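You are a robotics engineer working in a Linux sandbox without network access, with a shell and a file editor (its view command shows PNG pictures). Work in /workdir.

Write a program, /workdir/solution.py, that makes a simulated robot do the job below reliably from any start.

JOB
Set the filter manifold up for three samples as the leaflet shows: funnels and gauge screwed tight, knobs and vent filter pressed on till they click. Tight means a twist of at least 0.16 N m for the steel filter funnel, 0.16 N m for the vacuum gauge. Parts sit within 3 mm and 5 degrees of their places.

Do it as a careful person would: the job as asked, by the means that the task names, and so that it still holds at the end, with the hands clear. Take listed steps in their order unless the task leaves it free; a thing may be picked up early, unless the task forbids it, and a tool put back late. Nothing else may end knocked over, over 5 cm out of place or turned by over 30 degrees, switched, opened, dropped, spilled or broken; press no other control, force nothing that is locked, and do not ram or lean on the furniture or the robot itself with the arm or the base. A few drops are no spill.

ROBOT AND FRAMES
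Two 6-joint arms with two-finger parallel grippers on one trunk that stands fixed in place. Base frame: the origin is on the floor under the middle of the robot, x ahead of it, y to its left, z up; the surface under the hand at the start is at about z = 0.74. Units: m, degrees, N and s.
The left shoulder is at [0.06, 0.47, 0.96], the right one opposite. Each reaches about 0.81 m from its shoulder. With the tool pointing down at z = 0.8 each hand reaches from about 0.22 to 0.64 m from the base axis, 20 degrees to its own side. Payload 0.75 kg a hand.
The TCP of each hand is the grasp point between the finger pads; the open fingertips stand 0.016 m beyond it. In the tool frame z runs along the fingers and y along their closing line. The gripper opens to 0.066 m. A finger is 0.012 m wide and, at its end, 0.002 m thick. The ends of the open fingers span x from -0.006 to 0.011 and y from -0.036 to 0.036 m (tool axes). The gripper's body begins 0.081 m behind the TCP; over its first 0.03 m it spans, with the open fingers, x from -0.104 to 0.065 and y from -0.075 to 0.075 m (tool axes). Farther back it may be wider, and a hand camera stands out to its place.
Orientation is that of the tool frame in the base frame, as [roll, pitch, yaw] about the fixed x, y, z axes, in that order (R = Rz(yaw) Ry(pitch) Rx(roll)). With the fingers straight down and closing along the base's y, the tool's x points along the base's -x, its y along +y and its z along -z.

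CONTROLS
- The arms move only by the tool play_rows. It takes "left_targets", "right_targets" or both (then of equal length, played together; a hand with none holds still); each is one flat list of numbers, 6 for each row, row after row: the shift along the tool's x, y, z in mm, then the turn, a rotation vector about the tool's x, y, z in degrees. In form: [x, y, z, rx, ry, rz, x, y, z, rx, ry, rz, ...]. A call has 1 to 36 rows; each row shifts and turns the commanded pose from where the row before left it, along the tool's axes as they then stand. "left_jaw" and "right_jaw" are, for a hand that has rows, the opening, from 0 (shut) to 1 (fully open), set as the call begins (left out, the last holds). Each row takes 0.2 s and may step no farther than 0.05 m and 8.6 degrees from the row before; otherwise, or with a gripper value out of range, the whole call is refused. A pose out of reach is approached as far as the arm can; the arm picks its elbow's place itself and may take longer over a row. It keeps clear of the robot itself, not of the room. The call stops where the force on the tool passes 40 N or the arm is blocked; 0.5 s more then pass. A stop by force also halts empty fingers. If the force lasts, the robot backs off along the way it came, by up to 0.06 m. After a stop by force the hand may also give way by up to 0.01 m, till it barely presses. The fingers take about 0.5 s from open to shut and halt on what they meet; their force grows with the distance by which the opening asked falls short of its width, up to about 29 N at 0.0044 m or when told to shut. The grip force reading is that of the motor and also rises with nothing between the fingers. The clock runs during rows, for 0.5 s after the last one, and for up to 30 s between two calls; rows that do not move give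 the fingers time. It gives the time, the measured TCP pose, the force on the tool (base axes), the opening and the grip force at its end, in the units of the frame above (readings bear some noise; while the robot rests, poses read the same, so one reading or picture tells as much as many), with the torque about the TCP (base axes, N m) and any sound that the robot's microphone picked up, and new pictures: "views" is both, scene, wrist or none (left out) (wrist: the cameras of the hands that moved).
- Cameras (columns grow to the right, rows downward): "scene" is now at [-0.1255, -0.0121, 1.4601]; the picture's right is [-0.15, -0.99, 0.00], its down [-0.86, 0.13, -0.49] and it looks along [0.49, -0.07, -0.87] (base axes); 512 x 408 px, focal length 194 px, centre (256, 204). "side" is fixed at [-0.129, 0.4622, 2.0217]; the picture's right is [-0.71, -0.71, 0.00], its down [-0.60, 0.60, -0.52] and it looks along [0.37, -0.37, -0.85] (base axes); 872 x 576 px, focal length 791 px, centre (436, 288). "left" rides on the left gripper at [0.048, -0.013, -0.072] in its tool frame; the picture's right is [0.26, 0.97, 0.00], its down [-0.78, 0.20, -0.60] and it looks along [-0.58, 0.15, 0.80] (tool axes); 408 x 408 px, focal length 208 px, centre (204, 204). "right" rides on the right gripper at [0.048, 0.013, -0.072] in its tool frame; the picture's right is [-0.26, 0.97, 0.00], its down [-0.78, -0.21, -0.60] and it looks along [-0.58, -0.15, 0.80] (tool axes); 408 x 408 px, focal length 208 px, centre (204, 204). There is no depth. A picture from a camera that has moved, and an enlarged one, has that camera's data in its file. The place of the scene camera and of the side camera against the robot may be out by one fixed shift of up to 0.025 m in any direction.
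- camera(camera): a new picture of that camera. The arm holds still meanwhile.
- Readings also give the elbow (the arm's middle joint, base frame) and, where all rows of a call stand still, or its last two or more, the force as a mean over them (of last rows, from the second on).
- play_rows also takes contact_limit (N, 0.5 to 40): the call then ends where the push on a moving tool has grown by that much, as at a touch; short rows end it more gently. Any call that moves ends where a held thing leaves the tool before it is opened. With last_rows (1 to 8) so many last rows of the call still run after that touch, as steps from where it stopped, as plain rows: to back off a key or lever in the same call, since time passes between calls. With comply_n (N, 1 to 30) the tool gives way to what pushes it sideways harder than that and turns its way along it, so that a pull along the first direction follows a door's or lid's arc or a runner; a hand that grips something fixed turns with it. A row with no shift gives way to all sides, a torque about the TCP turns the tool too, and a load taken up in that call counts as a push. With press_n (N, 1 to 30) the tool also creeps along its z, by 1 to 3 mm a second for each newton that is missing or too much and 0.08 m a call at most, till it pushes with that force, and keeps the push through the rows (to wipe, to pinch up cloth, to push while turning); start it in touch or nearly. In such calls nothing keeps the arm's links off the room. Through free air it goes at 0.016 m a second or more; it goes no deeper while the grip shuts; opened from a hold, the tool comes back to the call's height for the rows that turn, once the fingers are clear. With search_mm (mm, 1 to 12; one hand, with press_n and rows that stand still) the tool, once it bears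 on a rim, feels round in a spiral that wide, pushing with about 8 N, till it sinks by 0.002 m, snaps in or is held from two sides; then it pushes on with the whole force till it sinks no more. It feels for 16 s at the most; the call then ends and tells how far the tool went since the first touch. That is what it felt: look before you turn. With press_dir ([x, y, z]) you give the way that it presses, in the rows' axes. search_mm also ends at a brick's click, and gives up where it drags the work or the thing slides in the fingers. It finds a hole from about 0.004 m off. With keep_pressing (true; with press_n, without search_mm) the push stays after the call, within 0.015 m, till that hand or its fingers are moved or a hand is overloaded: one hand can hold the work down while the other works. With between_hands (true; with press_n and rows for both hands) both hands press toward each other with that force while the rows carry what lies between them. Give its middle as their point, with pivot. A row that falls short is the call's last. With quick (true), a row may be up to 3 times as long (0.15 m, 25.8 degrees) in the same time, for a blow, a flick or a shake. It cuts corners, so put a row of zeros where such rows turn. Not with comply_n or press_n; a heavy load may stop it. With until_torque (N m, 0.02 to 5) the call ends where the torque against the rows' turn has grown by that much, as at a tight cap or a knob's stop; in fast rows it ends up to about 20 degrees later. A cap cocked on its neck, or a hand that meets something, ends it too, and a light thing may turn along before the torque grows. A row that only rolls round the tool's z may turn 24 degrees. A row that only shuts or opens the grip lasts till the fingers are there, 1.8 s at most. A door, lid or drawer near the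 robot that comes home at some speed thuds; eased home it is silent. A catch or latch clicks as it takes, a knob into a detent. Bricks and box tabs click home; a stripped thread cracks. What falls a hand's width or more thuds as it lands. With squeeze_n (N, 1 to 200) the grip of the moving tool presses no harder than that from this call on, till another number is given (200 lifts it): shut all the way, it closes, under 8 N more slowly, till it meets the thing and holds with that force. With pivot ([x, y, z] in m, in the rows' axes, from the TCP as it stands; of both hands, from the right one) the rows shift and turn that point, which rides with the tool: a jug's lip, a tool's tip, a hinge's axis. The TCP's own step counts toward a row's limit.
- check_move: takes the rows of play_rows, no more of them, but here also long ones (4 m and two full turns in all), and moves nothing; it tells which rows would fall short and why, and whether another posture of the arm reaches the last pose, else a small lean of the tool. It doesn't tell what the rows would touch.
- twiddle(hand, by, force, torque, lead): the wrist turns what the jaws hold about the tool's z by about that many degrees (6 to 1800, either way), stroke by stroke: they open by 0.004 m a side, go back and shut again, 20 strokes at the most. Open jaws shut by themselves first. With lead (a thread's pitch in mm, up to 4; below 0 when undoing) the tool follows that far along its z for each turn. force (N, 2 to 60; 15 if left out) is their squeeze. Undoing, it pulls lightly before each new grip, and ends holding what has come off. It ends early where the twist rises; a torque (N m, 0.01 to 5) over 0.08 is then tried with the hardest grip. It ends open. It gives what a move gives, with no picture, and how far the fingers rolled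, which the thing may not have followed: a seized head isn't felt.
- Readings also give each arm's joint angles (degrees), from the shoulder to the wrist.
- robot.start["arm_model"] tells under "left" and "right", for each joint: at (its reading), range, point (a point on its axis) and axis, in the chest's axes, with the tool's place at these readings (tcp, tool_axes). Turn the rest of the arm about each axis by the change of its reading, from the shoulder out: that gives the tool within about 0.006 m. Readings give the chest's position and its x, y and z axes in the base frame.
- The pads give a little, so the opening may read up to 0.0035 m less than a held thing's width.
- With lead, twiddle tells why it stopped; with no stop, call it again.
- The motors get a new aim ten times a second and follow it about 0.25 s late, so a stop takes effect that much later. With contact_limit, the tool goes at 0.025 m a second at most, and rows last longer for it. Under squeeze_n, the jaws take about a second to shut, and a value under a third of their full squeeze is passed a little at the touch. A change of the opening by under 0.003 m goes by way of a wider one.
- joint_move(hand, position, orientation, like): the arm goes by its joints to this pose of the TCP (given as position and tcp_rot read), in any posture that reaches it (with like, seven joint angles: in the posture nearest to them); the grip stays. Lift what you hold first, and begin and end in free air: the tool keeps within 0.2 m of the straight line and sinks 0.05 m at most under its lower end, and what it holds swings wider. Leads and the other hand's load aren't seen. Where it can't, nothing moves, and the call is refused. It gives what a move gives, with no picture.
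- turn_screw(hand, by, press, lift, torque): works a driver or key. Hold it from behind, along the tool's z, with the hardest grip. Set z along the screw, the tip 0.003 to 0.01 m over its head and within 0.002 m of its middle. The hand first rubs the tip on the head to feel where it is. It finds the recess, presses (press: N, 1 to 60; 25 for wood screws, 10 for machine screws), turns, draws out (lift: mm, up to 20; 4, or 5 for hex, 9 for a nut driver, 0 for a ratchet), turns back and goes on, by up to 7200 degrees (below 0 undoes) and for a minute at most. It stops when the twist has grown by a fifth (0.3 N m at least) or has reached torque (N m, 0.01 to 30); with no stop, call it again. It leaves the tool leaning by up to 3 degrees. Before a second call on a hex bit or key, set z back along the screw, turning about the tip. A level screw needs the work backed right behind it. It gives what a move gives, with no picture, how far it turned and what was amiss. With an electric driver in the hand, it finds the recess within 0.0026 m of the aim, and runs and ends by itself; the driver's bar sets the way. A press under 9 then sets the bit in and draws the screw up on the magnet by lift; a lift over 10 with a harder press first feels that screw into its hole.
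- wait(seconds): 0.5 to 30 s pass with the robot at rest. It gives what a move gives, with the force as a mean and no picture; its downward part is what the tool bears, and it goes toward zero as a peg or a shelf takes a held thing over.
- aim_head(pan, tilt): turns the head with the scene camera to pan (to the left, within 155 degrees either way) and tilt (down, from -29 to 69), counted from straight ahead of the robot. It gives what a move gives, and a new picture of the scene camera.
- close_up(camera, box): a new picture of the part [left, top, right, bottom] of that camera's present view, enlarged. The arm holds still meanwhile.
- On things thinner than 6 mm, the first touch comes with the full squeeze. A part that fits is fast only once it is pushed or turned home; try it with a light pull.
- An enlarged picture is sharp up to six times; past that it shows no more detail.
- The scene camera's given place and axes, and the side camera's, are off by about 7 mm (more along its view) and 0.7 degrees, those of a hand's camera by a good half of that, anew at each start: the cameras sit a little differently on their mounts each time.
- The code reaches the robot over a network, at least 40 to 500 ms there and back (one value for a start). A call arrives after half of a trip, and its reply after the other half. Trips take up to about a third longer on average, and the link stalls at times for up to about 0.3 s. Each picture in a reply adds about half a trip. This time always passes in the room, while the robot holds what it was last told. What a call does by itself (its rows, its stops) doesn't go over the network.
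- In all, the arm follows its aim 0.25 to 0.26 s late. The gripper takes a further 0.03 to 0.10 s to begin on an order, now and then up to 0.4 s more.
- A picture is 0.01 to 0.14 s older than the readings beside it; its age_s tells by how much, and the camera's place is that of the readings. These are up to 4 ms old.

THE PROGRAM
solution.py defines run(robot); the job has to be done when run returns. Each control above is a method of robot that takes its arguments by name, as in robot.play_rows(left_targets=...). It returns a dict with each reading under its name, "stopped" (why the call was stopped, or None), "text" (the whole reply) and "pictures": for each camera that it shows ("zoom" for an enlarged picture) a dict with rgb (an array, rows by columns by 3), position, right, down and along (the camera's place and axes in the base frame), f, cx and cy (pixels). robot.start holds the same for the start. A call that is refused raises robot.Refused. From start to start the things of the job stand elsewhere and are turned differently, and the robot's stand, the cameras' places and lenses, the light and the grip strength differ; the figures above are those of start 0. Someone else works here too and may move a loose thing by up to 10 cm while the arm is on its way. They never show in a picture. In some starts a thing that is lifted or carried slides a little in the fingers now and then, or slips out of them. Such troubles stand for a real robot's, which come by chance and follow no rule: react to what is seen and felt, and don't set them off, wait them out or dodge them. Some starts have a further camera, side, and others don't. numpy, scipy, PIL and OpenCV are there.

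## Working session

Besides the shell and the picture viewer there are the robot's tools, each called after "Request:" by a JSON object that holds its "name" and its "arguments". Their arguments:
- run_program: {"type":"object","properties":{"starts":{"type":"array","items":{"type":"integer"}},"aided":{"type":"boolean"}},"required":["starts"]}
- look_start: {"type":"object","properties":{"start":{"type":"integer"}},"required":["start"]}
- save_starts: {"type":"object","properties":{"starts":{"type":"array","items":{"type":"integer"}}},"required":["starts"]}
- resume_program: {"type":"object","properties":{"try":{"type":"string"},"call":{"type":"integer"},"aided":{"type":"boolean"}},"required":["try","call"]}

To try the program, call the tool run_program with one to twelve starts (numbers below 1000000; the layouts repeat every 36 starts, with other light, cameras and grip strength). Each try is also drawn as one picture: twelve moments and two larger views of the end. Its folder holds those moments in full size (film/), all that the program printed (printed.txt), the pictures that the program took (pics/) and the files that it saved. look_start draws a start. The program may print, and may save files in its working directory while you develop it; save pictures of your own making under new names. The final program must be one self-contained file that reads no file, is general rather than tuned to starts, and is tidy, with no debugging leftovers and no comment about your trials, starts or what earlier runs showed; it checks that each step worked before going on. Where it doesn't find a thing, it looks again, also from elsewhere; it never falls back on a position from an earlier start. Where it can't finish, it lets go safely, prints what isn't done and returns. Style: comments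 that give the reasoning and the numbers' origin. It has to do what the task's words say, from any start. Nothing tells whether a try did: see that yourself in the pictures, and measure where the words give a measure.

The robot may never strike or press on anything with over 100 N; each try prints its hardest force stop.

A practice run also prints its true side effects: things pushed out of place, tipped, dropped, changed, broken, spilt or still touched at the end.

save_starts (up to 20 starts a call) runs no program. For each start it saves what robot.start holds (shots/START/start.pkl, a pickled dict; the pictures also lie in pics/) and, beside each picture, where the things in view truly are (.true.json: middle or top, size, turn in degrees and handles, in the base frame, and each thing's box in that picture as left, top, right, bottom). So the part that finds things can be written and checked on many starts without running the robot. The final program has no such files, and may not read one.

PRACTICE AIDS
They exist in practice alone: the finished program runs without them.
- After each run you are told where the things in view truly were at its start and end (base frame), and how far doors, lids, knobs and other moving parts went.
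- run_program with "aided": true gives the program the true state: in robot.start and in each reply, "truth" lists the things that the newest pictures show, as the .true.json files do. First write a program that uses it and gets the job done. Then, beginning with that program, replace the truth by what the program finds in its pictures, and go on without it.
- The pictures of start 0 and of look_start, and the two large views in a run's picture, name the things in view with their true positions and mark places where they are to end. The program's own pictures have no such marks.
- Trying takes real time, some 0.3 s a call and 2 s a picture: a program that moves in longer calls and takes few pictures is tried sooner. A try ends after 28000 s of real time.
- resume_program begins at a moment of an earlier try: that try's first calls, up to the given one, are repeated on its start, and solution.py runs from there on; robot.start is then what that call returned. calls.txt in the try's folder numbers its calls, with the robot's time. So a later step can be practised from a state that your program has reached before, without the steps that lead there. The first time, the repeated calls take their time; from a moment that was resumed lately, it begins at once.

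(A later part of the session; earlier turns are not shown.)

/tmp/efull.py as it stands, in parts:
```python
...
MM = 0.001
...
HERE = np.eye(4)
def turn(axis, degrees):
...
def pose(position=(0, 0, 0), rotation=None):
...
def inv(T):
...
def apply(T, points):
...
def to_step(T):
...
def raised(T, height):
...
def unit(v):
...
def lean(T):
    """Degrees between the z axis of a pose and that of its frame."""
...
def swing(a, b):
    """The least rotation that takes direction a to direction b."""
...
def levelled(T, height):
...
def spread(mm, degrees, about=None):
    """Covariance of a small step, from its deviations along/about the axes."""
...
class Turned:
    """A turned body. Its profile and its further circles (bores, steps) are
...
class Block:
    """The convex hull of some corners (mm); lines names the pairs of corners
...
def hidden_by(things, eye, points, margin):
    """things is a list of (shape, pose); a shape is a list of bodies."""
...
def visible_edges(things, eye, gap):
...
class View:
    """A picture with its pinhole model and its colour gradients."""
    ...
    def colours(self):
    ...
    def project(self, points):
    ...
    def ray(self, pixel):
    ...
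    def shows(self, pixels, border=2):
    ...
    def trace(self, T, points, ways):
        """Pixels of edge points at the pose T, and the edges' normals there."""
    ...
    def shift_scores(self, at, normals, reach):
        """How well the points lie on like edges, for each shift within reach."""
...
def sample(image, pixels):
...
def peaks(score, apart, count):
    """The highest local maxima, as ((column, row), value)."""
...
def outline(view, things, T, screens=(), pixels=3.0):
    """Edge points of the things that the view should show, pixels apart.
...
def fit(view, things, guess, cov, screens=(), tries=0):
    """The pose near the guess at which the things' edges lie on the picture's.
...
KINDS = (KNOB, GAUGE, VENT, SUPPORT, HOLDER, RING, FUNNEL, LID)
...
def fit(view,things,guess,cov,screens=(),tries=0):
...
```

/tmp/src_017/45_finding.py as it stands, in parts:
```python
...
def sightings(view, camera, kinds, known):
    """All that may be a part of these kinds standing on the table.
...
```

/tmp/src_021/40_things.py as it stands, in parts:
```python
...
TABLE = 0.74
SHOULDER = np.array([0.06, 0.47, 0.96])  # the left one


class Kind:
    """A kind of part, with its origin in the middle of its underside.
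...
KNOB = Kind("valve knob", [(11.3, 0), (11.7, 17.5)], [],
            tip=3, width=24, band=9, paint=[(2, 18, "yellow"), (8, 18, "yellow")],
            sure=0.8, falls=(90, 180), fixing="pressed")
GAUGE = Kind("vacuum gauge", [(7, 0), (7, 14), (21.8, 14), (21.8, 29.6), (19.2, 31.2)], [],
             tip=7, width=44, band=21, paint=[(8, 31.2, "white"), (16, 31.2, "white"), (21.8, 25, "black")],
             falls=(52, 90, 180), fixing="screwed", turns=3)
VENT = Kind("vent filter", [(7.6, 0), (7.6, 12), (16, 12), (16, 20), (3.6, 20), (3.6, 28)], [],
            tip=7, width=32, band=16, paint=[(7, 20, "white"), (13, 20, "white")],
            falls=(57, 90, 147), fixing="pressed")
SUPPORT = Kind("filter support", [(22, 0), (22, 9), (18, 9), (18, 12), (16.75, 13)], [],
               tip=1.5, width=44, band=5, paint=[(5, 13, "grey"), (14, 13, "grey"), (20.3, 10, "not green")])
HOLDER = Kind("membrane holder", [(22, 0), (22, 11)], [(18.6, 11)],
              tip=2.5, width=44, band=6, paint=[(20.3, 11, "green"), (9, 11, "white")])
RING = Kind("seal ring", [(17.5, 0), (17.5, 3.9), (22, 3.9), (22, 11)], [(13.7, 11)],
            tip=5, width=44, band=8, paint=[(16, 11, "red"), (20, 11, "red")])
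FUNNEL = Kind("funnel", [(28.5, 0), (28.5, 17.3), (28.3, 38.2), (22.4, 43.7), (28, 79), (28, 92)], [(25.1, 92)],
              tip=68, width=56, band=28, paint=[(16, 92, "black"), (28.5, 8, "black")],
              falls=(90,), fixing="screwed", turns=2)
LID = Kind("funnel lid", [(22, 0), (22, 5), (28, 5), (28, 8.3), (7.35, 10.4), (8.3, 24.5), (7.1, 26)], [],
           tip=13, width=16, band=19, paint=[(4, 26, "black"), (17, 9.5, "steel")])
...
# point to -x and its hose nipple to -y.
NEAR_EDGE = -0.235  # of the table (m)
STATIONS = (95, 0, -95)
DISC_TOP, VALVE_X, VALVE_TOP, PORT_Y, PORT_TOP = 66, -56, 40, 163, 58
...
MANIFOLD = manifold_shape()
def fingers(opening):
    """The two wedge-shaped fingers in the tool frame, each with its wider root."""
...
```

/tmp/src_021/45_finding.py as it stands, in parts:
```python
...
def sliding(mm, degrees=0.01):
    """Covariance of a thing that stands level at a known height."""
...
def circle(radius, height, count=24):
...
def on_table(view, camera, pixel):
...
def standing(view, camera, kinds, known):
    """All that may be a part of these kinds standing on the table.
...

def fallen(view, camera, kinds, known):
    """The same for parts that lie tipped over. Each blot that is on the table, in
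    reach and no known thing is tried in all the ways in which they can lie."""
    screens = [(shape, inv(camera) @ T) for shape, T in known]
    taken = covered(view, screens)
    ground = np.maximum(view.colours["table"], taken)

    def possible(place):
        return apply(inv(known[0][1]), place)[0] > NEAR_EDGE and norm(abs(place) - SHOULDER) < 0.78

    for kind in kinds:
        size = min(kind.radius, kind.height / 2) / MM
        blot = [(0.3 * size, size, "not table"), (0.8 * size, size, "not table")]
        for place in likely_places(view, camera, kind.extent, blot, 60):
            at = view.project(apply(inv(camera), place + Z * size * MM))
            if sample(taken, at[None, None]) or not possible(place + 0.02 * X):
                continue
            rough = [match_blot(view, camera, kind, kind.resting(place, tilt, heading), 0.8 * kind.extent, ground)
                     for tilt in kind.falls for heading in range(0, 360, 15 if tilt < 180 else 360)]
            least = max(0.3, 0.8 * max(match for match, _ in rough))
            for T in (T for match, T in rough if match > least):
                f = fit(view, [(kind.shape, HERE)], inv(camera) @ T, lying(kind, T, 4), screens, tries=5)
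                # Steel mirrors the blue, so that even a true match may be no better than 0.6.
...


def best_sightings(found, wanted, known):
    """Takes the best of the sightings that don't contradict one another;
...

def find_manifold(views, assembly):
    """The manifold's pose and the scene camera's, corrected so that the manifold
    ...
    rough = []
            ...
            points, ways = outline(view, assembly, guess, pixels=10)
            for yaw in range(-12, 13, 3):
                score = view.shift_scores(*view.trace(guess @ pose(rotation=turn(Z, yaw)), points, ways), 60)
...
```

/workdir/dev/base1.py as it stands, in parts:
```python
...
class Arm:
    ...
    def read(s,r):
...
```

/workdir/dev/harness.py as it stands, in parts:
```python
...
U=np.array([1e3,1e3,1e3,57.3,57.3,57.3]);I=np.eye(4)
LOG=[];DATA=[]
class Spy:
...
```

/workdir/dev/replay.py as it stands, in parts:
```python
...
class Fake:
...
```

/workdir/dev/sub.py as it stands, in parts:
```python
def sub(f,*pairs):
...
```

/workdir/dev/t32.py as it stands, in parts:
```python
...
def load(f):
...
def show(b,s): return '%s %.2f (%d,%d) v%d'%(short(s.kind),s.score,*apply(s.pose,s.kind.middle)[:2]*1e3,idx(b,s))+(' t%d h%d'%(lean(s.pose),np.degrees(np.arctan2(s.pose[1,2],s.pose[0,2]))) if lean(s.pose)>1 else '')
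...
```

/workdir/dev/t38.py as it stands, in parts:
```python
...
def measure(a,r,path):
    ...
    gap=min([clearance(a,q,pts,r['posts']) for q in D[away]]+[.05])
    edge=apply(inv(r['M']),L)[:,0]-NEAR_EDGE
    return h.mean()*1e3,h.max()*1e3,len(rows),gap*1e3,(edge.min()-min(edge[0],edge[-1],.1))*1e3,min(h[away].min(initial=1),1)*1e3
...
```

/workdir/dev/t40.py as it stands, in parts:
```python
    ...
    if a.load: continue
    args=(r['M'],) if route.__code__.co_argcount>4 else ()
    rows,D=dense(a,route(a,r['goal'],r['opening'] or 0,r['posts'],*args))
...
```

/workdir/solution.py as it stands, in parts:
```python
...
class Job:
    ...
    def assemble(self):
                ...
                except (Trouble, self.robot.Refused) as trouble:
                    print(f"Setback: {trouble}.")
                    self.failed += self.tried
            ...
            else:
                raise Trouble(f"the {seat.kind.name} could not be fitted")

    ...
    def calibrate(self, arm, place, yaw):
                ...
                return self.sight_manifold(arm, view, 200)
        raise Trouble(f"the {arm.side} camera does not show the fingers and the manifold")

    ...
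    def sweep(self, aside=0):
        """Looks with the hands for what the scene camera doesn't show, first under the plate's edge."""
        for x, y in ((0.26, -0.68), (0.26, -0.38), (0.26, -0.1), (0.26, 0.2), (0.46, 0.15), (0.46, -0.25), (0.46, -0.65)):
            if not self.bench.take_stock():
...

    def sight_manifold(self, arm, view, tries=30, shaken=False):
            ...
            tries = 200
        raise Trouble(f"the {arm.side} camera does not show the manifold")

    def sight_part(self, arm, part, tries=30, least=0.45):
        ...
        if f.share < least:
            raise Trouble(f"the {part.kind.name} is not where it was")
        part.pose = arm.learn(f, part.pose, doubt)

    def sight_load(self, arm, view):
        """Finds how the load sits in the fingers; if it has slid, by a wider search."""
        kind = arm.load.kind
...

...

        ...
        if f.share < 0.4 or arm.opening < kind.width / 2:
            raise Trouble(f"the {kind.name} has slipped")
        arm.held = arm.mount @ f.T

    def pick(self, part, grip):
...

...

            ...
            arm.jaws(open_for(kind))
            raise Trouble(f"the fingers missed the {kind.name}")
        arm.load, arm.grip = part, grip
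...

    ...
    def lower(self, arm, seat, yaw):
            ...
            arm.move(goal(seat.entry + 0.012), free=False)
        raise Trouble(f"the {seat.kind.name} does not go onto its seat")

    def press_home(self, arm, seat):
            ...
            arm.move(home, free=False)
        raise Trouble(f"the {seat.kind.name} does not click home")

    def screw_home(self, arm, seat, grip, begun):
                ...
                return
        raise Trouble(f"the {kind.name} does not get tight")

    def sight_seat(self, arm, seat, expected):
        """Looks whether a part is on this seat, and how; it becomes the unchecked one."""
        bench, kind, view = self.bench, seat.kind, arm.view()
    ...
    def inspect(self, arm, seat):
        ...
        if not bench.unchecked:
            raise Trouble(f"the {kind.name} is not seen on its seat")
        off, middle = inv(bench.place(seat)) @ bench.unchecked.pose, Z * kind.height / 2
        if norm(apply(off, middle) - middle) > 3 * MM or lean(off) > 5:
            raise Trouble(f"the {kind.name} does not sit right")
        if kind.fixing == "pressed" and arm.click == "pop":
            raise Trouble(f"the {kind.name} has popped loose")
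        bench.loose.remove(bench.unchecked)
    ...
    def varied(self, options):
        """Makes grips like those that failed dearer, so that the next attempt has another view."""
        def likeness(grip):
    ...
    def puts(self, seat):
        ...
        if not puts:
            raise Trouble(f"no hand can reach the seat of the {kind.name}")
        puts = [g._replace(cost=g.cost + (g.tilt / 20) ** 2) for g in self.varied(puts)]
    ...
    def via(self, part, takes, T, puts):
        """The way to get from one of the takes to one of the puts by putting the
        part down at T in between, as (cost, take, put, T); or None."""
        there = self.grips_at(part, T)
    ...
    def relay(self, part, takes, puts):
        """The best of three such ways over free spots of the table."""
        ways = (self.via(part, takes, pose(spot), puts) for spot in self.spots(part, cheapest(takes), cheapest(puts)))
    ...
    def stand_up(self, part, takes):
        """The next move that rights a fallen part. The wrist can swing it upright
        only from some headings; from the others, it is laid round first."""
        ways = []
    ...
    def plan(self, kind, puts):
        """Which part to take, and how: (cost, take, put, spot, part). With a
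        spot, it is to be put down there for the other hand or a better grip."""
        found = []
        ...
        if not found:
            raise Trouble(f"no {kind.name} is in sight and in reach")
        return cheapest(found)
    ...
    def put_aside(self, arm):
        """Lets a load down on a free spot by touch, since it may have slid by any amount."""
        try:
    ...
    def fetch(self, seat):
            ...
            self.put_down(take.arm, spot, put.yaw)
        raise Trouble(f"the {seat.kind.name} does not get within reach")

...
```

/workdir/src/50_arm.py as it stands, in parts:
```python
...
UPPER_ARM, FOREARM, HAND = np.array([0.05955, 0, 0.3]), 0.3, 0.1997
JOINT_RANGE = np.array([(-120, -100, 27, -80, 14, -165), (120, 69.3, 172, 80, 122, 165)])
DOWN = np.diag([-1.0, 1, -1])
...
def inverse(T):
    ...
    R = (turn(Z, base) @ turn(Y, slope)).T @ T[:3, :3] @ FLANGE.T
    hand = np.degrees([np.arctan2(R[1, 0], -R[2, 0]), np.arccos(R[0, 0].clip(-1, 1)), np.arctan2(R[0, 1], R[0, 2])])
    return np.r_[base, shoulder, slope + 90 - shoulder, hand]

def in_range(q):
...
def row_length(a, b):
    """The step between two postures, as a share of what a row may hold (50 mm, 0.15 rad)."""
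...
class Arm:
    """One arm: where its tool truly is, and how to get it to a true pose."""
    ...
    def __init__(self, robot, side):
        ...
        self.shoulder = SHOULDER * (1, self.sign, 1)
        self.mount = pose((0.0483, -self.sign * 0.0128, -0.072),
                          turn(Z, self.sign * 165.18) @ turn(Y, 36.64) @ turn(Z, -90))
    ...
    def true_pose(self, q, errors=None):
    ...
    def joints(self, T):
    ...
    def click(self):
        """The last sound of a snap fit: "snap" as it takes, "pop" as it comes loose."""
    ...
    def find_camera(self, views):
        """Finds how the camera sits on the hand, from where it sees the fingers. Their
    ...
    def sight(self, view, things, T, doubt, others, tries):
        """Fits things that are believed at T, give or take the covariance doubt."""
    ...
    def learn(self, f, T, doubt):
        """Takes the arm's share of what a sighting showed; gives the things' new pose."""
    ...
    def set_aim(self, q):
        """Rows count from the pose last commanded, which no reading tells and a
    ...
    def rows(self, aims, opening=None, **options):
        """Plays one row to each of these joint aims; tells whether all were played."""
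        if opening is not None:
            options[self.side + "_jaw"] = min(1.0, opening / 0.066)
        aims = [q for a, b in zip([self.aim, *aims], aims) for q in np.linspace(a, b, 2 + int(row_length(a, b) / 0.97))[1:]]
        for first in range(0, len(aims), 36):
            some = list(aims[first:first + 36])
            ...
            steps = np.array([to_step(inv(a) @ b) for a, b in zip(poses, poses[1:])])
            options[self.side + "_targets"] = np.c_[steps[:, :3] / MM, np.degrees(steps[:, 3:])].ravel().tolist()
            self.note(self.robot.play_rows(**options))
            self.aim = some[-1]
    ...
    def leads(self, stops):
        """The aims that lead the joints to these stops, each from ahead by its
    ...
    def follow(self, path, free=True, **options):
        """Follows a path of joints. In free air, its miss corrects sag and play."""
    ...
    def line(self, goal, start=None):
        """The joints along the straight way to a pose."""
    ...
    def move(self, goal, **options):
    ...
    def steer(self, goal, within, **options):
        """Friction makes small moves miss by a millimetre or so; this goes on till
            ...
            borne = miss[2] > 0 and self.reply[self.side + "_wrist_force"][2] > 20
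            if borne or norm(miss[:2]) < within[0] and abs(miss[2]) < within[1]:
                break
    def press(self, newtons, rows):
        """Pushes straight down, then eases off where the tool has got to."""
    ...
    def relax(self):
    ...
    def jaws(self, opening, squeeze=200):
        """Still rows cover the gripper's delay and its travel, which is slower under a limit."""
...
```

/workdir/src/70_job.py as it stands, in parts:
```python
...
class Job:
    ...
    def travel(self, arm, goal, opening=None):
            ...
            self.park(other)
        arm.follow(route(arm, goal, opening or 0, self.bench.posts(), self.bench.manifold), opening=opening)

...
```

View /tmp/a.png

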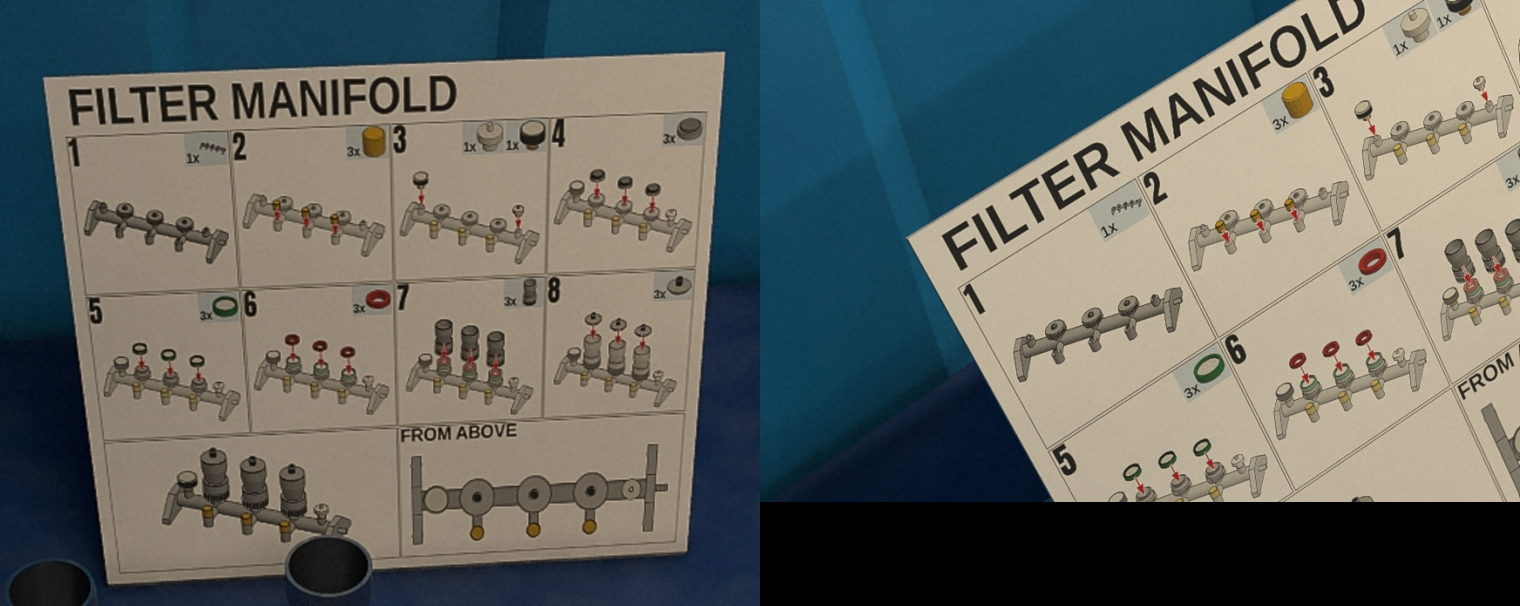

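```bash
cd /workdir && cp -r src /tmp/src_pre_tidy && cat > src/00_head.py <<'EOF'
"""Sets the filter manifold up for three samples, in the order of its leaflet.

The parts fit with about a millimetre to spare, while the hands truly lie several
millimetres and degrees from where they are read. So all fine work goes by sight:

* The scene camera finds the manifold and the loose parts, by colour and outline.
* Before each grip and each seat, models of the part, the load and the manifold are
  fitted to the edges in the hand camera's picture. The fits also teach each arm
  how its readings err.
* Knobs and vent filter are pressed till they click, gauge and funnels are turned
  till the twist rises, and each part is looked at on its seat before the next.
* If a part has been moved, has slipped or sits badly, the table is searched anew,
  what has fallen over is stood up, and the step is done again.

Lengths are in metres and angles in degrees, unless marked as mm. Poses are 4 x 4
matrices.
"""

from collections import Counter, namedtuple
from contextlib import suppress
from functools import cached_property
from itertools import islice, product

import cv2
import numpy as np
from numpy.linalg import norm
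from scipy.linalg import block_diag
from scipy.spatial import ConvexHull
from scipy.spatial.distance import cdist
from scipy.spatial.transform import Rotation


class Trouble(Exception):
    """A step did not work; it may be tried again."""


EOF
cat > src/60_bench.py <<'EOF'


# --------------------------------------------------------------------------
# What stands where
# --------------------------------------------------------------------------

class Part:
    def __init__(self, kind, T):
        self.kind, self.pose = kind, T

    @property
    def fallen(self):
        return lean(self.pose) > 10


def bulk(kind, T):
    """Points on the cylinder around a part at T."""
    return apply(T, np.vstack([circle(kind.radius, z, 10) for z in (0, kind.height / 2, kind.height)]))


# pose: in the manifold's frame; entry: how far above it the part first meets
# what takes it; thread: how far above it the part rests before it is turned.
Seat = namedtuple("Seat", "kind pose entry thread")


def seats(kind, x, ys, z, entry, thread=0):
    return [Seat(kind, pose(np.array([x, y, z]) * MM), entry * MM, thread * MM) for y in ys]


# In the order of the leaflet's steps. The heights (mm) follow from the profiles: support,
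# holder and ring nest by 4, and the funnel's nut reaches down over them onto the disc.
SEATS = (seats(KNOB, VALVE_X, STATIONS, VALVE_TOP, entry=9.5)
         + seats(GAUGE, 0, [PORT_Y], PORT_TOP, entry=10, thread=4)
         + seats(VENT, 0, [-PORT_Y], PORT_TOP, entry=8)
         + seats(SUPPORT, 0, STATIONS, DISC_TOP, entry=5.5)
         + seats(HOLDER, 0, STATIONS, DISC_TOP + 9, entry=4)
         + seats(RING, 0, STATIONS, DISC_TOP + 16, entry=4)
         + seats(FUNNEL, 0, STATIONS, DISC_TOP - 8, entry=35, thread=6)
         + seats(LID, 0, STATIONS, DISC_TOP + 78, entry=6))

WALL_TOP = TABLE + 0.27  # of the leaflet, the tallest thing on the table


class Bench:
    """The table's contents, in the base frame as the scene camera sees it."""

    def __init__(self, robot):
        self.robot = robot
        self.overview = None  # the scene camera's whole picture,
        self.camera = None  # and its corrected pose
        self.manifold = None
        self.edge = None  # the x at which the table comes into sight
        self.walls = np.zeros((0, 2))
        self.loose, self.filled = [], []  # the parts still to fit, and the seats that are done
        self.unchecked = None  # the loose part that is on the next seat already
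        self.looks, self.found = [], []  # the pictures of the latest search, and the sightings in them

    def place(self, seat):
        return self.manifold @ seat.pose

    def assembly(self):
        """The manifold and what is on it, in its own frame."""
        return [(MANIFOLD, HERE)] + [(seat.kind.shape, seat.pose) for seat in self.filled]

    def fixed_things(self):
        return [(shape, self.manifold @ T) for shape, T in self.assembly()]

    def loose_things(self, but=None):
        return [(part.kind.shape, part.pose) for part in self.loose if part is not but]

    # ---- The scene camera

    def close_up(self, corners):
        at = self.overview.project(apply(inv(self.overview.told), corners))
        box = np.r_[np.maximum(at.min(0), 0), np.minimum(at.max(0), self.overview.size)]
        return View(self.robot.close_up(camera="scene", box=box.astype(int).tolist())["pictures"]["zoom"])

    def close_ups(self):
        """Three near and three far close-ups that cover the arms' reach, at about a pixel a millimetre."""
        return [self.close_up(list(product((x, x + 0.3), (y, y + 0.46), (TABLE, TABLE + 0.06))))
                for x in (0.15, 0.45) for y in (0.02, -0.44, -0.9)]

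    def locate(self):
        """Finds the manifold and all around it. Each further look turns the head
        anew and allows the manifold to lie more askew to the table's edge."""
        for pan, tilt, askew in ((-15, 55, 12), (-25, 48, 45), (-5, 62, 180)):
            self.overview = View(self.robot.aim_head(pan=pan, tilt=tilt)["pictures"]["scene"])
            views = self.close_ups()
            if found := find_manifold(views, self.assembly(), askew):
                self.manifold, self.camera = found
                self.scan(views, self.camera)
                self.take_stock()
                self.edge, self.walls = self.find_edge(), self.find_walls(views[3:])
                return
        raise Trouble("the manifold is not in sight")

    def follow_manifold(self, views):
        """Finds the manifold anew if these close-ups no longer show it where it stood."""
        guess = inv(self.camera) @ self.manifold
        fits = [fit(view, self.assembly(), guess, sliding(3, 1), tries=6) for view in views]
        if max(fits, key=lambda f: f.count).share < 0.5:
            if found := find_manifold(views, self.assembly(), 45):
                self.manifold = levelled(self.camera @ inv(found[1]) @ found[0], TABLE)

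    def find_edge(self):
        """The nearest line across the table that is mostly blue."""
        grid = np.dstack(np.meshgrid(np.arange(0.1, 0.5, 5 * MM), np.linspace(-0.3, 0.3, 30), TABLE))
        blue = sample(self.overview.colours["table"], self.overview.project(apply(inv(self.camera), grid)))
        return grid[0, np.argmax(blue.mean(0) > 0.5), 0]

    def find_walls(self, views):
        """The outlines of the large pale things behind the manifold: leaflet, bottles, box.
        Cast onto the table, an outline encloses the ground that its thing stands on."""
        points = [np.zeros((0, 3))]
        for view in views:
            # Closing the mask wipes out the print.
            pale = cv2.morphologyEx(np.uint8(view.rgb.min(2) > 150), cv2.MORPH_CLOSE, np.ones((7, 7)))
            for contour in cv2.findContours(pale, cv2.RETR_EXTERNAL, cv2.CHAIN_APPROX_NONE)[0]:
                if cv2.contourArea(contour) > 800:
                    points.append([on_table(view, self.camera, pixel) for pixel in contour[::8, 0]])
        points = np.vstack(points)
        points = points[(points[:, 0] > self.manifold[0, 3] + 0.12) & (points[:, 0] < REACH + 0.14)]
        ours = hidden_by(self.fixed_things() + self.loose_things(), self.camera[:3, 3], points, 6 * MM)
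        return np.unique(points[~ours, :2].round(2), axis=0)

    # ---- The loose parts

    def wanted(self):
        """How many parts of each kind should be on the table."""
        return Counter(seat.kind for seat in SEATS[len(self.filled) + bool(self.unchecked):])

    def scan(self, views, camera, in_front=()):
        """Adds what these pictures show standing on the table to the sightings."""
        known = [*self.fixed_things(), *in_front]
        for view in views:
            self.looks.append((view, camera, known))
            self.found += standing(view, camera, self.wanted(), known)

    def best(self):
        return best_sightings(self.found, self.wanted(), self.fixed_things())

    def take_stock(self):
        """Makes the best sightings the loose parts; tells which are not seen for sure."""
        best = self.best()
        self.loose = [Part(s.kind, s.pose) for s in best] + ([self.unchecked] if self.unchecked else [])
        return self.wanted() - Counter(s.kind for s in best if s.score > s.kind.sure)

    def find_fallen(self):
        """What stands in none of the pictures may lie in one."""
        missing = self.take_stock()
        upright = [(s.kind.shape, s.pose) for s in self.best() if s.score > s.kind.sure]
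        for view, camera, known in self.looks if missing else ():
            # The robot's own plate can hide the table's first few centimetres.
            self.found += fallen(view, camera, missing, known + upright, self.edge - 0.025)
        self.take_stock()

    def posts(self, but=None):
        """All that is in the way, as upright cylinders: x, y, radius, top."""
        # The manifold's tube, feet, ports, discs and valves (mm).
        own = [(0, y, 16, 46) for y in range(-215, 200, 20)]
        own += [(x, y, 11, min(52, 76 - 0.8 * abs(x))) for y in (-195, 195) for x in range(-60, 61, 20)]
        own += [(0, y, 11, PORT_TOP + 10) for y in (-PORT_Y, PORT_Y)]
        own += [(0, y, 24, DISC_TOP + 3) for y in STATIONS]
        own += [(VALVE_X, y, 12, VALVE_TOP + 10) for y in STATIONS]
        own = np.array(own) * MM
        tops, radii = [apply(self.manifold, own[:, [0, 1, 3]])], [own[:, 2]]
        parts = [Part(seat.kind, self.place(seat)) for seat in self.filled]
        for part in parts + [part for part in self.loose if part is not but]:
            top = bulk(part.kind, part.pose)[:, 2].max()
            for share in (0.2, 0.5, 0.8) if part.fallen else (0.5,):
                tops.append([(*apply(part.pose, Z * share * part.kind.height)[:2], top)])
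                radii.append([part.kind.radius])
        tops.append(np.c_[self.walls, np.full(len(self.walls), WALL_TOP)])
        radii.append(np.full(len(self.walls), 5 * MM))
        tops = np.vstack(tops)
        return np.c_[tops[:, :2], np.concatenate(radii), tops[:, 2]]
EOF
cat > src/65_plan.py <<'EOF'


# --------------------------------------------------------------------------
# Choosing grips and ways that touch nothing
# --------------------------------------------------------------------------

# The plate that the arms stand on ends so far ahead of a shoulder, beyond it and below it.
PLATE = (0.12, 0.13, 0.127)
# The gap kept on the way: a centimetre of sag, and as much again for cut corners and a load that slides.
ROOM = 0.025
FINGERTIPS = np.array([(-1, 0, 16), (9, 0, 16)]) * MM
# A tool that is tilted against the part's axis reaches farther. Below zero, the
# camera is on its upper side. Only a fallen part can be gripped from the side.
TILTS = (0, 12, 22, 30, 37, 48, 60, -22, -33)
SIDE_TILTS = (75, 90, 110, 135, -70, -90, -110)


def hand_points(opening):
    """Points on the hand's outside, in the tool frame, as side views of it show it."""
    points = []
    for z in np.linspace(16, -54, 8):
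        back = (16 - z) / 70
        widths = np.linspace(-1 - 26 * back, 9 + 22 * back, 2 + int(3 * back))
        for x, y, side in product(widths, (6 * back, 2 + 27 * back), (1, -1)):
            points.append((x, side * (opening / MM / 2 + y), z))
    rail, camera = ((-27, 27), (-76, 76), (-95, -58)), ((40, 68), (-25, 25), (-90, -62))
    bracket, wrist = ((-105, -45), (-30, 30), (-125, -81)), ((-38, 38), (-38, 38), (-225, -125))
    for box in (rail, camera, bracket, wrist):
        grid = np.array(list(product(*[np.linspace(a, b, 2 + (b - a) // 25) for a, b in box])))
        points += [p for p in grid if any(value in ends for value, ends in zip(p, box))]
    return np.array(points) * MM


def arm_cloud(arm, q, points):
    """These points of the tool at the joints q, followed by some on the forearm's underside."""
    tool = arm.true_pose(q)
    elbow = arm.shoulder + arm.errors[:3] + turn(Z, q[0]) @ turn(Y, q[1]) @ UPPER_ARM
    return np.vstack([apply(tool, points), np.linspace(apply(tool, -Z * HAND), elbow, 12) - Z * 0.035])


def past_plate(arm, cloud):
    """How far each point is ahead of the plate, beyond its end and above it."""
    return (cloud - arm.shoulder - arm.errors[:3]) * (1, arm.sign, 1) - np.array(PLATE) * (1, 1, -1)


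def plate_gap(arm, cloud):
    return past_plate(arm, cloud).max(1).min()


def past_posts(cloud, posts):
    """How far each point is beside each of the posts near by, and how far above it."""
    low, high = cloud.min(0) - 0.08, cloud.max(0) + 0.08
    posts = posts[np.all((posts[:, :2] > low[:2]) & (posts[:, :2] < high[:2]), axis=1)]
    return cdist(cloud[:, :2], posts[:, :2]) - posts[:, 2], cloud[:, 2:] - posts[:, 3]


def clearance(arm, q, points, posts):
    """The least gap between the things around and the forearm or these points of the tool."""
    cloud = arm_cloud(arm, q, points)
    # Only the fingers may come near the table.
    over_table = cloud[:len(points)][points[:, 2] < -0.05, 2].min() - TABLE
    return min(over_table, plate_gap(arm, cloud), np.maximum(*past_posts(cloud, posts)).min(initial=0.05))


# ---- Grips

def grip_pose(kind, tilt):
    """A part in the tool frame, gripped with the tool tilted about its closing line."""
    # Flat parts lie in the middle of the fingertips, screwed ones on the wrist's axis.
    point = np.array([0.5, 0, 2] if kind.fixing == "screwed" else [4, 0, 13]) * MM
    R = turn(Y, -tilt) @ DOWN
    height = kind.band if tilt in SIDE_TILTS else kind.tip - ((FINGERTIPS - point) @ R[2]).min()
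    return inv(pose(Z * height - R @ point, R))


def depth(kind, tool, held):
    """How far the fingertips reach down past the top of the part between them."""
    return bulk(kind, tool @ held)[:, 2].max() - apply(tool, FINGERTIPS)[:, 2].min()


def open_for(kind):
    """8 mm a side clear the part and spare its neighbours."""
    return min(FULLY_OPEN, kind.width + 16 * MM)


def tool_for(place, yaw, held):
    """The tool's pose when the part that it holds is at a place, turned by yaw about its axis."""
    return place @ pose(rotation=turn(Z, yaw)) @ inv(held)


# All parts are round, so the yaw is free, and may differ between taking and putting.
# Each term of a cost comes to about 1 where a grip begins to be awkward in that respect.
Grip = namedtuple("Grip", "cost arm tilt yaw")


def cheapest(options):
    return min(options, key=lambda option: option[0], default=None)


def alike(options, grip):
    """The options that hold a part with the same hand and tilt as this grip."""
    return [g for g in options if g.arm is grip.arm and g.tilt == grip.tilt]


def grips(arms, kind, place, posts, rise, tilts=TILTS + SIDE_TILTS):
    """All ways in which a hand can come down from so high on a part at this place."""
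    points = hand_points(open_for(kind))
    # What the part stands on is not in the way.
    posts = posts[norm(posts[:, :2] - place[:2, 3], axis=1) > 5 * MM]
    found = []
    for arm, tilt, yaw in product(arms, tilts, range(-180, 180, 15)):
        tool = tool_for(place, yaw, grip_pose(kind, tilt))
        slant, above = 180 - lean(tool), raised(tool, rise)
        # Coming straight down, the fingers pass a part only if they close within 10 degrees of level.
        if slant > max(TILTS) + 3 or abs(tool[2, 1]) > 0.18:
            continue
        if in_range(q := arm.joints(tool)) and in_range(high := arm.joints(above)):
            gap = min(clearance(arm, q, points, posts), plate_gap(arm, apply(above, points)) + 5 * MM)
            if gap > 3 * MM:
                # A nearly straight elbow leaves no reach for corrections.
                stretch = max(0, 40 - min(q[2], high[2])) / 7
                cost = 0.04 / min(gap, ROOM) + stretch + (q[5] / 150) ** 4 + (slant / 22) ** 2
                found.append(Grip(cost, arm, tilt, yaw))
    return found


def transfers(takes, puts):
    """(cost, take, put) for each hand and tilt that can do both."""
    found = []
    for grip in {(g.arm.side, g.tilt): g for g in takes}.values():
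        take, put = cheapest(alike(takes, grip)), cheapest(alike(puts, grip))
        if put:
            found.append((take.cost + put.cost, take, put))
    return found


def stroke(options, grip):
    """The lowest and the highest yaw to which the hand can turn from this grip without a break."""
    yaws = {g.yaw % 360 for g in alike(options, grip)}
    low = high = grip.yaw
    while (low - 15) % 360 in yaws and high - low < 330:
        low -= 15
    while (high + 15) % 360 in yaws and high - low < 330:
        high += 15
    return low, high


# ---- Ways

def lifted(arm, q, height):
    """The joints on the way up or down to a height: straight, but drawn in as far
    as the reach demands and leaning away from the edge of the plate."""
    tool, path = arm.true_pose(q), []
    inward = unit((arm.shoulder - tool[:3, 3]) * (1, 1, 0))
    for z in np.linspace(tool[2, 3], height, 2 + int(abs(height - tool[2, 3]) / 0.01))[1:]:
        if z > TABLE + 0.05 and plate_gap(arm, tool[None, :3, 3]) < 0.045:
            tool[0, 3] += abs(z - tool[2, 3])
        tool[2, 3] = z
        while arm.joints(tool)[2] < min(q[2], 32) - 0.5:
            tool[:3, 3] += inward * 0.5 * MM
        # Of the roll's two readings beyond a half turn, the one that goes on from here.
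        path.append(np.clip(q + (arm.joints(tool) - q + 180) % 360 - 180, *JOINT_RANGE))
    return path


def clear_place(arm, q, points, posts, floor):
    """The lowest place straight over or under the tool's, and not under the floor, that has
    ROOM all round. Over the table it keeps 1 cm more, for a funnel to fall clear of the fingers."""
    cloud = arm_cloud(arm, q, points)
    beside, above = past_posts(cloud, posts)
    plate = past_plate(arm, cloud)
    gaps = np.r_[cloud[:, 2] - TABLE - 0.01, above[beside < ROOM], plate[plate[:, :2].max(1) < ROOM, 2]]
    x, y, z = arm.true_pose(q)[:3, 3]
    return x, y, max(z + ROOM - gaps.min(), floor)


def cheapest_track(start, goal, toll):
    """The joints from start to goal, in steps of about 2 cm, with the least sum of tolls. Each step
    may change to the next of nine lanes, in which the arm is drawn in by about 2.5 cm more."""
    far = abs(goal - start)
    tracks = {0: (0, [start])}
    for middle in np.linspace(start, goal, 5 + int(far[:3].max() / 2 + far[5] / 12))[1:]:
        before, tracks = tracks, {}
        for lane in range(min(max(before) + 2, 9)):
            q = np.clip(middle + lane * np.array([0, -4, 6, 0, -2, 0]), *JOINT_RANGE)
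            cost, track = cheapest((cost + 0.02 * (lane != last), track)
                                   for last, (cost, track) in before.items() if abs(lane - last) <= 1)
            tracks[lane] = (cost + toll(q), [*track, q])
    return tracks[0][1]


def route(arm, goal, opening, posts, edge):
    """The joints on a way to the goal that clears all. A load is carried low, round tall things
    rather than over them, and away from the table's edge: if it falls, it can be picked up again.
    An empty hand stays up at the higher end's level."""
    points = hand_points(max(opening, arm.opening))
    ends = arm.tool[2, 3] + 0.01, arm.true_pose(goal)[2, 3]
    floor = TABLE if arm.load else max(ends)
    if arm.load:
        points = np.vstack([points, bulk(arm.load.kind, arm.held)])
    # A wall that either end is close to may be passed as closely, since it is too tall to get over.
    posts, walls = posts.copy(), posts[:, 3] == WALL_TOP
    gap = min(clearance(arm, q, points, posts[walls]) for q in (arm.q, goal))
    posts[walls, 2] -= ROOM - np.clip(gap - 2 * MM, 8 * MM, ROOM)

    def toll(q):
        """Within 8 cm of the edge, each centimetre counts like three of height."""
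        x, _, z = clear_place(arm, q, points, posts, floor)
        return z + (3 * max(0, edge + 0.08 - x) if arm.load else 0)

    path = track = cheapest_track(arm.q, goal, toll)
    # Twice, because lifting draws a stretched arm in, and so over other things.
    for _ in range(2):
        places = np.array([clear_place(arm, q, points, posts, floor) for q in path])
        places[[0, -1], 2] = np.maximum(places[[0, -1], 2], ends)
        # Ramps of 3 in 2 reach each height 15 mm before it is needed.
        heights = (places[:, 2] - 1.5 * np.maximum(cdist(places[:, :2], places[:, :2]) - 0.015, 0)).max(1)
        path = [lifted(arm, q, z)[-1] for q, z in zip(track, heights)]
    return [*lifted(arm, arm.q, heights[0]), *path[1:-1], *lifted(arm, goal, heights[-1])[::-1], goal]
EOF
cat > /tmp/ed.py <<'EOF'
exec(open('/workdir/dev/sub.py').read())
sub('src/40_things.py',('''SHOULDER = np.array([0.06, 0.47, 0.96])  # the left one
''','''SHOULDER = np.array([0.06, 0.47, 0.96])  # the left one
REACH = 0.78
FULLY_OPEN = 0.066
'''),('NEAR_EDGE = -0.235  # of the table (m)\n',''))
sub('src/45_finding.py',('def fallen(view, camera, kinds, known):','def fallen(view, camera, kinds, known, edge):'),
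('apply(inv(known[0][1]), place)[0] > NEAR_EDGE and norm(abs(place) - SHOULDER) < 0.78','place[0] > edge and norm(abs(place) - SHOULDER) < REACH'),
('def find_manifold(views, assembly):','def find_manifold(views, assembly, askew):'),('range(-12, 13, 3)','range(-askew, askew + 1, 3)'))
sub('src/70_job.py',('self.bench.posts(), self.bench.manifold)','self.bench.posts(), self.bench.edge)'))
EOF
python /tmp/ed.py; cd dev; sed -i "s/args=(r\['M'\],)/args=(max(r['M'][0,3]-.24,.215),)/; s/-NEAR_EDGE/+.235/" t38.py t40.py; python t40.py > /tmp/o0 & python t38.py > /tmp/o1; wait; cat /tmp/o0 /tmp/o1
```

```text
021_start42 253 [10.9  0.  32.   1. ]
021_start75 262 [ 9.98  0.   30.    1.  ]
021_start87 74 [10.45 -0.94 34.    0.85]
021_start87 496 [ 6.74 -0.48 34.    0.97]
021_start89 249 [11.57  0.   39.    0.87]
021_start89 279 [11.82  0.   28.    0.87]
279 [[ 6.74 -0.94 12.    0.84]
 [12.92 -0.   16.9   0.84]
 [17.37  0.   26.    1.  ]
 [50.   25.   39.    1.01]
 [50.   25.   49.    1.05]] 102.9510772228241
kind n | mean h, max h, rows, gap, edge, low (means) | max h max, gap min, edge min 43.388116121292114
knob 25 [51. 91. 30. 19.  9. 34.] 94.0 16.0 -19.0
gauge 7 [61. 94. 24. 18. 17. 40.] 94.0 14.0 -15.0
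vent 6 [55. 93. 25. 19. 45. 34.] 94.0 16.0 -14.0
support 27 [53. 84. 22. 22.  7. 36.] 117.0 17.0 -26.0
holder 29 [58. 92. 23. 23. 20. 39.] 121.0 15.0 -8.0
ring 18 [ 65. 112.  28.  20.  45.  34.] 114.0 17.0 -23.0
funnel 33 [54. 87. 22. 26. 31. 36.] 143.0 15.0 -15.0
lid 14 [110. 186.  28.  19.  46.  46.] 296.0 9.0 -30.0
```

```bash
cd /workdir && cat > src/40_things.py <<'EOF'

# --------------------------------------------------------------------------
# The things of the job. Sizes (mm) are measured on their outlines in close-ups.
# --------------------------------------------------------------------------

# From the robot's description; the shoulder is the left one, and the reach leaves the elbow a little bent.
TABLE = 0.74
SHOULDER = np.array([0.06, 0.47, 0.96])
REACH = 0.78
FULLY_OPEN = 0.066


class Kind:
    """A kind of part, with its origin in the middle of its underside.

    tip: how high the fingertips stand when they hold it; width: the grip there.
    band: the height at which the fingers hold it when they come from the side.
    paint: rings (radius, height, colour) by which it is told from the others.
    sure: the score from which a sighting of it standing leaves no doubt.
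    falls: the tilts at which it may lie once it has fallen; a flat part leans on a neighbour.
    fixing: "laid", "pressed" or "screwed"; turns: the length of its thread.
    """

    def __init__(self, name, profile, circles=(), *, tip, width, band, paint,
                 sure=0.38, falls=(15, 30, 50), fixing="laid", turns=0):
        self.name, self.tip, self.width, self.band = name, tip * MM, width * MM, band * MM
        self.paint, self.sure, self.falls, self.fixing, self.turns = paint, sure, falls, fixing, turns
        self.shape = [Turned(profile, circles)]
        self.radius, self.height = np.max(profile, 0) * MM
        self.middle, self.extent = Z * self.height / 2, np.hypot(self.radius, self.height / 2)

    def resting(self, place, tilt, heading):
        """Its pose with its middle over a place on the table and its top tilted to that heading."""
        R = turn(Z, heading) @ turn(Y, tilt)
        lowest = (self.shape[0].profile @ R[2, ::2]).min()
        return pose((*(place - R @ self.middle)[:2], TABLE - lowest), R)


# From afar a knob on its side looks much like one that stands, hence its high bar.
KNOB = Kind("valve knob", [(11.3, 0), (11.7, 17.5)],
            tip=3, width=24, band=9, paint=[(2, 18, "yellow"), (8, 18, "yellow")],
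            sure=0.8, falls=(90, 180), fixing="pressed")
GAUGE = Kind("vacuum gauge", [(7, 0), (7, 14), (21.8, 14), (21.8, 29.6), (19.2, 31.2)],
             tip=7, width=44, band=21, paint=[(8, 31.2, "white"), (16, 31.2, "white"), (21.8, 25, "black")],
             falls=(52, 90, 180), fixing="screwed", turns=3)
VENT = Kind("vent filter", [(7.6, 0), (7.6, 12), (16, 12), (16, 20), (3.6, 20), (3.6, 28)],
            tip=7, width=32, band=16, paint=[(7, 20, "white"), (13, 20, "white")],
            falls=(57, 90, 147), fixing="pressed")
SUPPORT = Kind("filter support", [(22, 0), (22, 9), (18, 9), (18, 12), (16.75, 13)],
               tip=1.5, width=44, band=5, paint=[(5, 13, "grey"), (14, 13, "grey"), (20.3, 10, "not green")])
HOLDER = Kind("membrane holder", [(22, 0), (22, 11)], [(18.6, 11)],
              tip=2.5, width=44, band=6, paint=[(20.3, 11, "green"), (9, 11, "white")])
RING = Kind("seal ring", [(17.5, 0), (17.5, 3.9), (22, 3.9), (22, 11)], [(13.7, 11)],
            tip=5, width=44, band=8, paint=[(16, 11, "red"), (20, 11, "red")])
FUNNEL = Kind("funnel", [(28.5, 0), (28.5, 17.3), (28.3, 38.2), (22.4, 43.7), (28, 79), (28, 92)],
              [(25.1, 92)], tip=68, width=56, band=28, paint=[(16, 92, "black"), (28.5, 8, "black")],
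              falls=(90,), fixing="screwed", turns=2)
LID = Kind("funnel lid", [(22, 0), (22, 5), (28, 5), (28, 8.3), (7.35, 10.4), (8.3, 24.5), (7.1, 26)],
           tip=13, width=16, band=19, paint=[(4, 26, "black"), (17, 9.5, "steel")])

# The manifold's origin is on the table under its middle station; its valves
# point to -x and its hose nipple to -y.
STATIONS = (95, 0, -95)
DISC_TOP, VALVE_X, VALVE_TOP, PORT_Y, PORT_TOP = 66, -56, 40, 163, 58


def manifold_shape():
    """A tube with a disc and a valve at each station, and a port and a foot at each end."""
    shape = [Turned([(15, -187), (15, 187)], at=(0, 0, 30), axis=Y, ends=False)]
    for y in STATIONS:
        disc = [(23.7, -15.5), (23.7, 0), (7, 0)]
        shape += [Turned(disc + [(7, 4.1), (6, 5.1)], disc + [(3.8, 5.1)], (0, y, DISC_TOP), ends=False),
                  Turned([(11, -24), (11, 0), (4, 0), (4, 8.6)], at=(VALVE_X, y, VALVE_TOP)),
                  Turned([(5.6, VALVE_X), (5.6, 0)], at=(0, y, 31.5), axis=X, ends=False)]
    foot = [(-68, 4), (-68, 15.4), (-22, 51.5), (22, 51.5), (68, 15.4), (68, 4)]
    lines = [(k + i, k + (i + 1) % 6) for k in (0, 6) for i in range(6)] + [(i, i + 6) for i in range(6)]
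    for side, radius, height in ((1, 3.1, 9), (-1, 4, 7)):
        port = [(10, -27.5), (10, 0), (radius, 0), (radius, height)]
        shape += [Turned(port, at=(0, side * PORT_Y, PORT_TOP)),
                  Block([(x, side * y, z) for y in (187, 202.4) for x, z in foot], lines)]
    return shape


MANIFOLD = manifold_shape()


def fingers(opening):
    """The two wedge-shaped fingers in the tool frame, each with its wider root."""
    wedge = [(9.14, 0, 16.25), (-0.91, 0, 16), (8.86, 2.17, 16.25), (-25.96, 6.8, -55),
             (20.46, 25.52, -40), (20.09, 5.36, -40), (-25.96, 20, -55)]
    root = [(x, y, z) for y in (6.5, 28) for x, z in ((20, -40), (27, -48), (27, -56), (-26, -56))]
    out = Y * (opening / MM / 2 + 0.23)
    return [Block((corners + out) * (1, side, 1), lines) for side in (1, -1)
            for corners, lines in ((wedge, [(0, 1), (1, 3), (2, 4), (0, 5)]), (root, []))]

EOF
cat > src/45_finding.py <<'EOF'

# --------------------------------------------------------------------------
# Finding things on the table, in any camera's picture
# --------------------------------------------------------------------------

# score: from 0 to 1; pose and camera: in the base frame.
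Sighting = namedtuple("Sighting", "score kind pose view camera")


def sliding(mm, degrees=0.01):
    """Covariance of a thing that stands level at a known height."""
    return spread((mm, mm, 0.3), (0.1, 0.1, degrees))


def lying(kind, T, mm):
    """Covariance of a fallen part, whose tilt and heading are in doubt as well."""
    return spread((mm, mm, 1), 4, pose(kind.middle, T[:3, :3].T))


def circle(radius, height, count=24):
    a = np.linspace(0, 2 * np.pi, count, endpoint=False)
    return np.c_[radius * np.cos(a), radius * np.sin(a), np.full(count, height)]


def on_table(view, camera, pixel):
    """Where a pixel's ray meets the table; one near the horizon just ends far off."""
    way = camera[:3, :3] @ view.ray(pixel)
    return camera[:3, 3] + way * (TABLE - camera[2, 3]) / min(way[2], -0.2)


def likely_places(view, camera, around, rings, count=5):
    """Where the table, seen from above, has these rings of colour with blue so far around."""
    cell = 2.5 * MM
    corners = np.array([on_table(view, camera, view.size * (u, v))[:2] for u in (0, 1) for v in (0, 1)])
    # Only what is both in the picture and in front of the arms.
    low, high = np.maximum(corners.min(0), (0.1, -1.0)), np.minimum(corners.max(0), (0.8, 0.6))
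    if np.any(high - low < 0.05):
        return []
    grid = np.dstack(np.meshgrid(*[np.arange(a, b, cell) for a, b in zip(low, high)], TABLE))

    def share(radius, height, colour):
        at = view.project(apply(inv(camera), grid + Z * height))
        n = int(radius / cell) + 1
        kernel = np.maximum(1 - abs(np.hypot(*np.mgrid[-n:n + 1, -n:n + 1]) - radius / cell), 0)
        return cv2.filter2D(sample(view.colours[colour], at) * view.shows(at), -1, kernel / kernel.sum())

    score = np.sqrt(share(around + 8 * MM, 0, "table").clip(0))
    for radius, height, colour in rings:
        # Of a ring on the side wall, less than half is ever in sight.
        most = 0.4 if radius * MM >= around else 1
        score *= np.minimum(share(radius * MM, height * MM, colour) / most, 1)
    return [grid[row, col] for (col, row), value in peaks(score, 5, count) if value > 0.06]


def paint_share(view, kind, T, screens):
    """How much of its least well matched colour a part at T shows; none if its first is hidden."""
    shares = []
    for radius, height, colour in kind.paint:
        points = circle(radius * MM, height * MM)
        points = apply(T, points[~hidden_by([(kind.shape, HERE)], inv(T)[:3, 3], points, -0.3 * MM)])
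        at = view.project(points)
        at = at[view.shows(at) & ~hidden_by(screens, np.zeros(3), points, MM)]
        if len(at) >= 6:
            shares.append(sample(view.colours[colour], at[None]).mean())
        elif not shares:
            return 0.0
    return min(shares)


def outline_score(view, kind, f, screens):
    """How well a fit's edges match; a part that is half hidden can't score in full.
    Nor can a likeness in the leaflet or off the table, which has little blue around it."""
    whole = len(visible_edges([(kind.shape, HERE)], inv(f.T)[:3, 3], 3 * norm(f.T[:3, 3]) / view.f)[0])
    middle = apply(f.T, kind.middle)
    halo = apply(pose(middle, swing(Z, unit(middle))), circle(kind.extent + 4 * MM, 0))
    at = view.project(halo)
    open_view = view.shows(at) & ~hidden_by(screens, np.zeros(3), 2 * halo, MM)
    blue = (sample(view.colours["table"], at[None]) * open_view).sum() / max(open_view.sum(), 1)
    return np.sqrt(f.share * f.count / whole) * min(1, blue / 0.6)


def standing(view, camera, kinds, known):
    """All that may be a part of these kinds standing on the table.
    known: the things, with their poses, whose places are known already."""
    screens = [(shape, inv(camera) @ T) for shape, T in known]
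    for kind in kinds:
        for place in likely_places(view, camera, kind.radius, kind.paint):
            guess = inv(camera) @ pose(place)
            if paint_share(view, kind, guess, screens):
                f = fit(view, [(kind.shape, HERE)], guess, sliding(4), screens, tries=1)
                score = outline_score(view, kind, f, screens) * np.sqrt(paint_share(view, kind, f.T, screens))
                yield Sighting(score, kind, levelled(camera @ f.T, TABLE), view, camera)


def covered(view, screens):
    """A picture that is 1 where the screens are, and 0 elsewhere; every fourth pixel is traced."""
    u, v = np.meshgrid(*[np.arange(1.5, size, 4) for size in view.size])
    rays = np.c_[(np.c_[u.ravel(), v.ravel()] - view.centre) / view.f, np.ones(u.size)]
    hidden = hidden_by(screens, np.zeros(3), 2 * rays, 3 * MM)
    return cv2.resize(np.float32(hidden).reshape(u.shape), view.size)


def match_blot(view, camera, kind, T, reach, ground):
    """Slides a part at T over the table till it covers none of the ground and some
    of its own colour, and has ground just around it: (how well, pose)."""
    eye = apply(inv(T), camera[:3, 3])
    skin = np.vstack([circle(r, z, 12) for r, z in kind.shape[0].profile]) - kind.middle
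    inside, outside = kind.middle + 0.8 * skin, kind.middle + 1.25 * skin
    outside = outside[~hidden_by([(kind.shape, HERE)], eye, 2 * outside - eye, MM)]
    steps = np.linspace(-reach, reach, 15 if reach else 1)
    shifts = np.array(list(product(steps, steps, [0])))
    inside, outside = [view.project(apply(inv(camera), apply(T, points) + shifts[:, None]))
                       for points in (inside, outside)]
    own = np.minimum(5 * sample(view.colours[kind.paint[-1][2]], inside).mean(1), 1)
    score = own * (1 - sample(ground, inside).mean(1)) * sample(ground, outside).mean(1)
    return score.max(), pose(shifts[score >= score.max() - 0.01].mean(0)) @ T


def fallen(view, camera, kinds, known, edge):
    """All that may be a part of these kinds lying tipped over. Each blot that is on the
    table, in reach and no known thing is tried in all the ways in which they can lie."""
    screens = [(shape, inv(camera) @ T) for shape, T in known]
    taken = covered(view, screens)
    ground = np.maximum(view.colours["table"], taken)

    def possible(place):
        return place[0] > edge and norm(abs(place) - SHOULDER) < REACH

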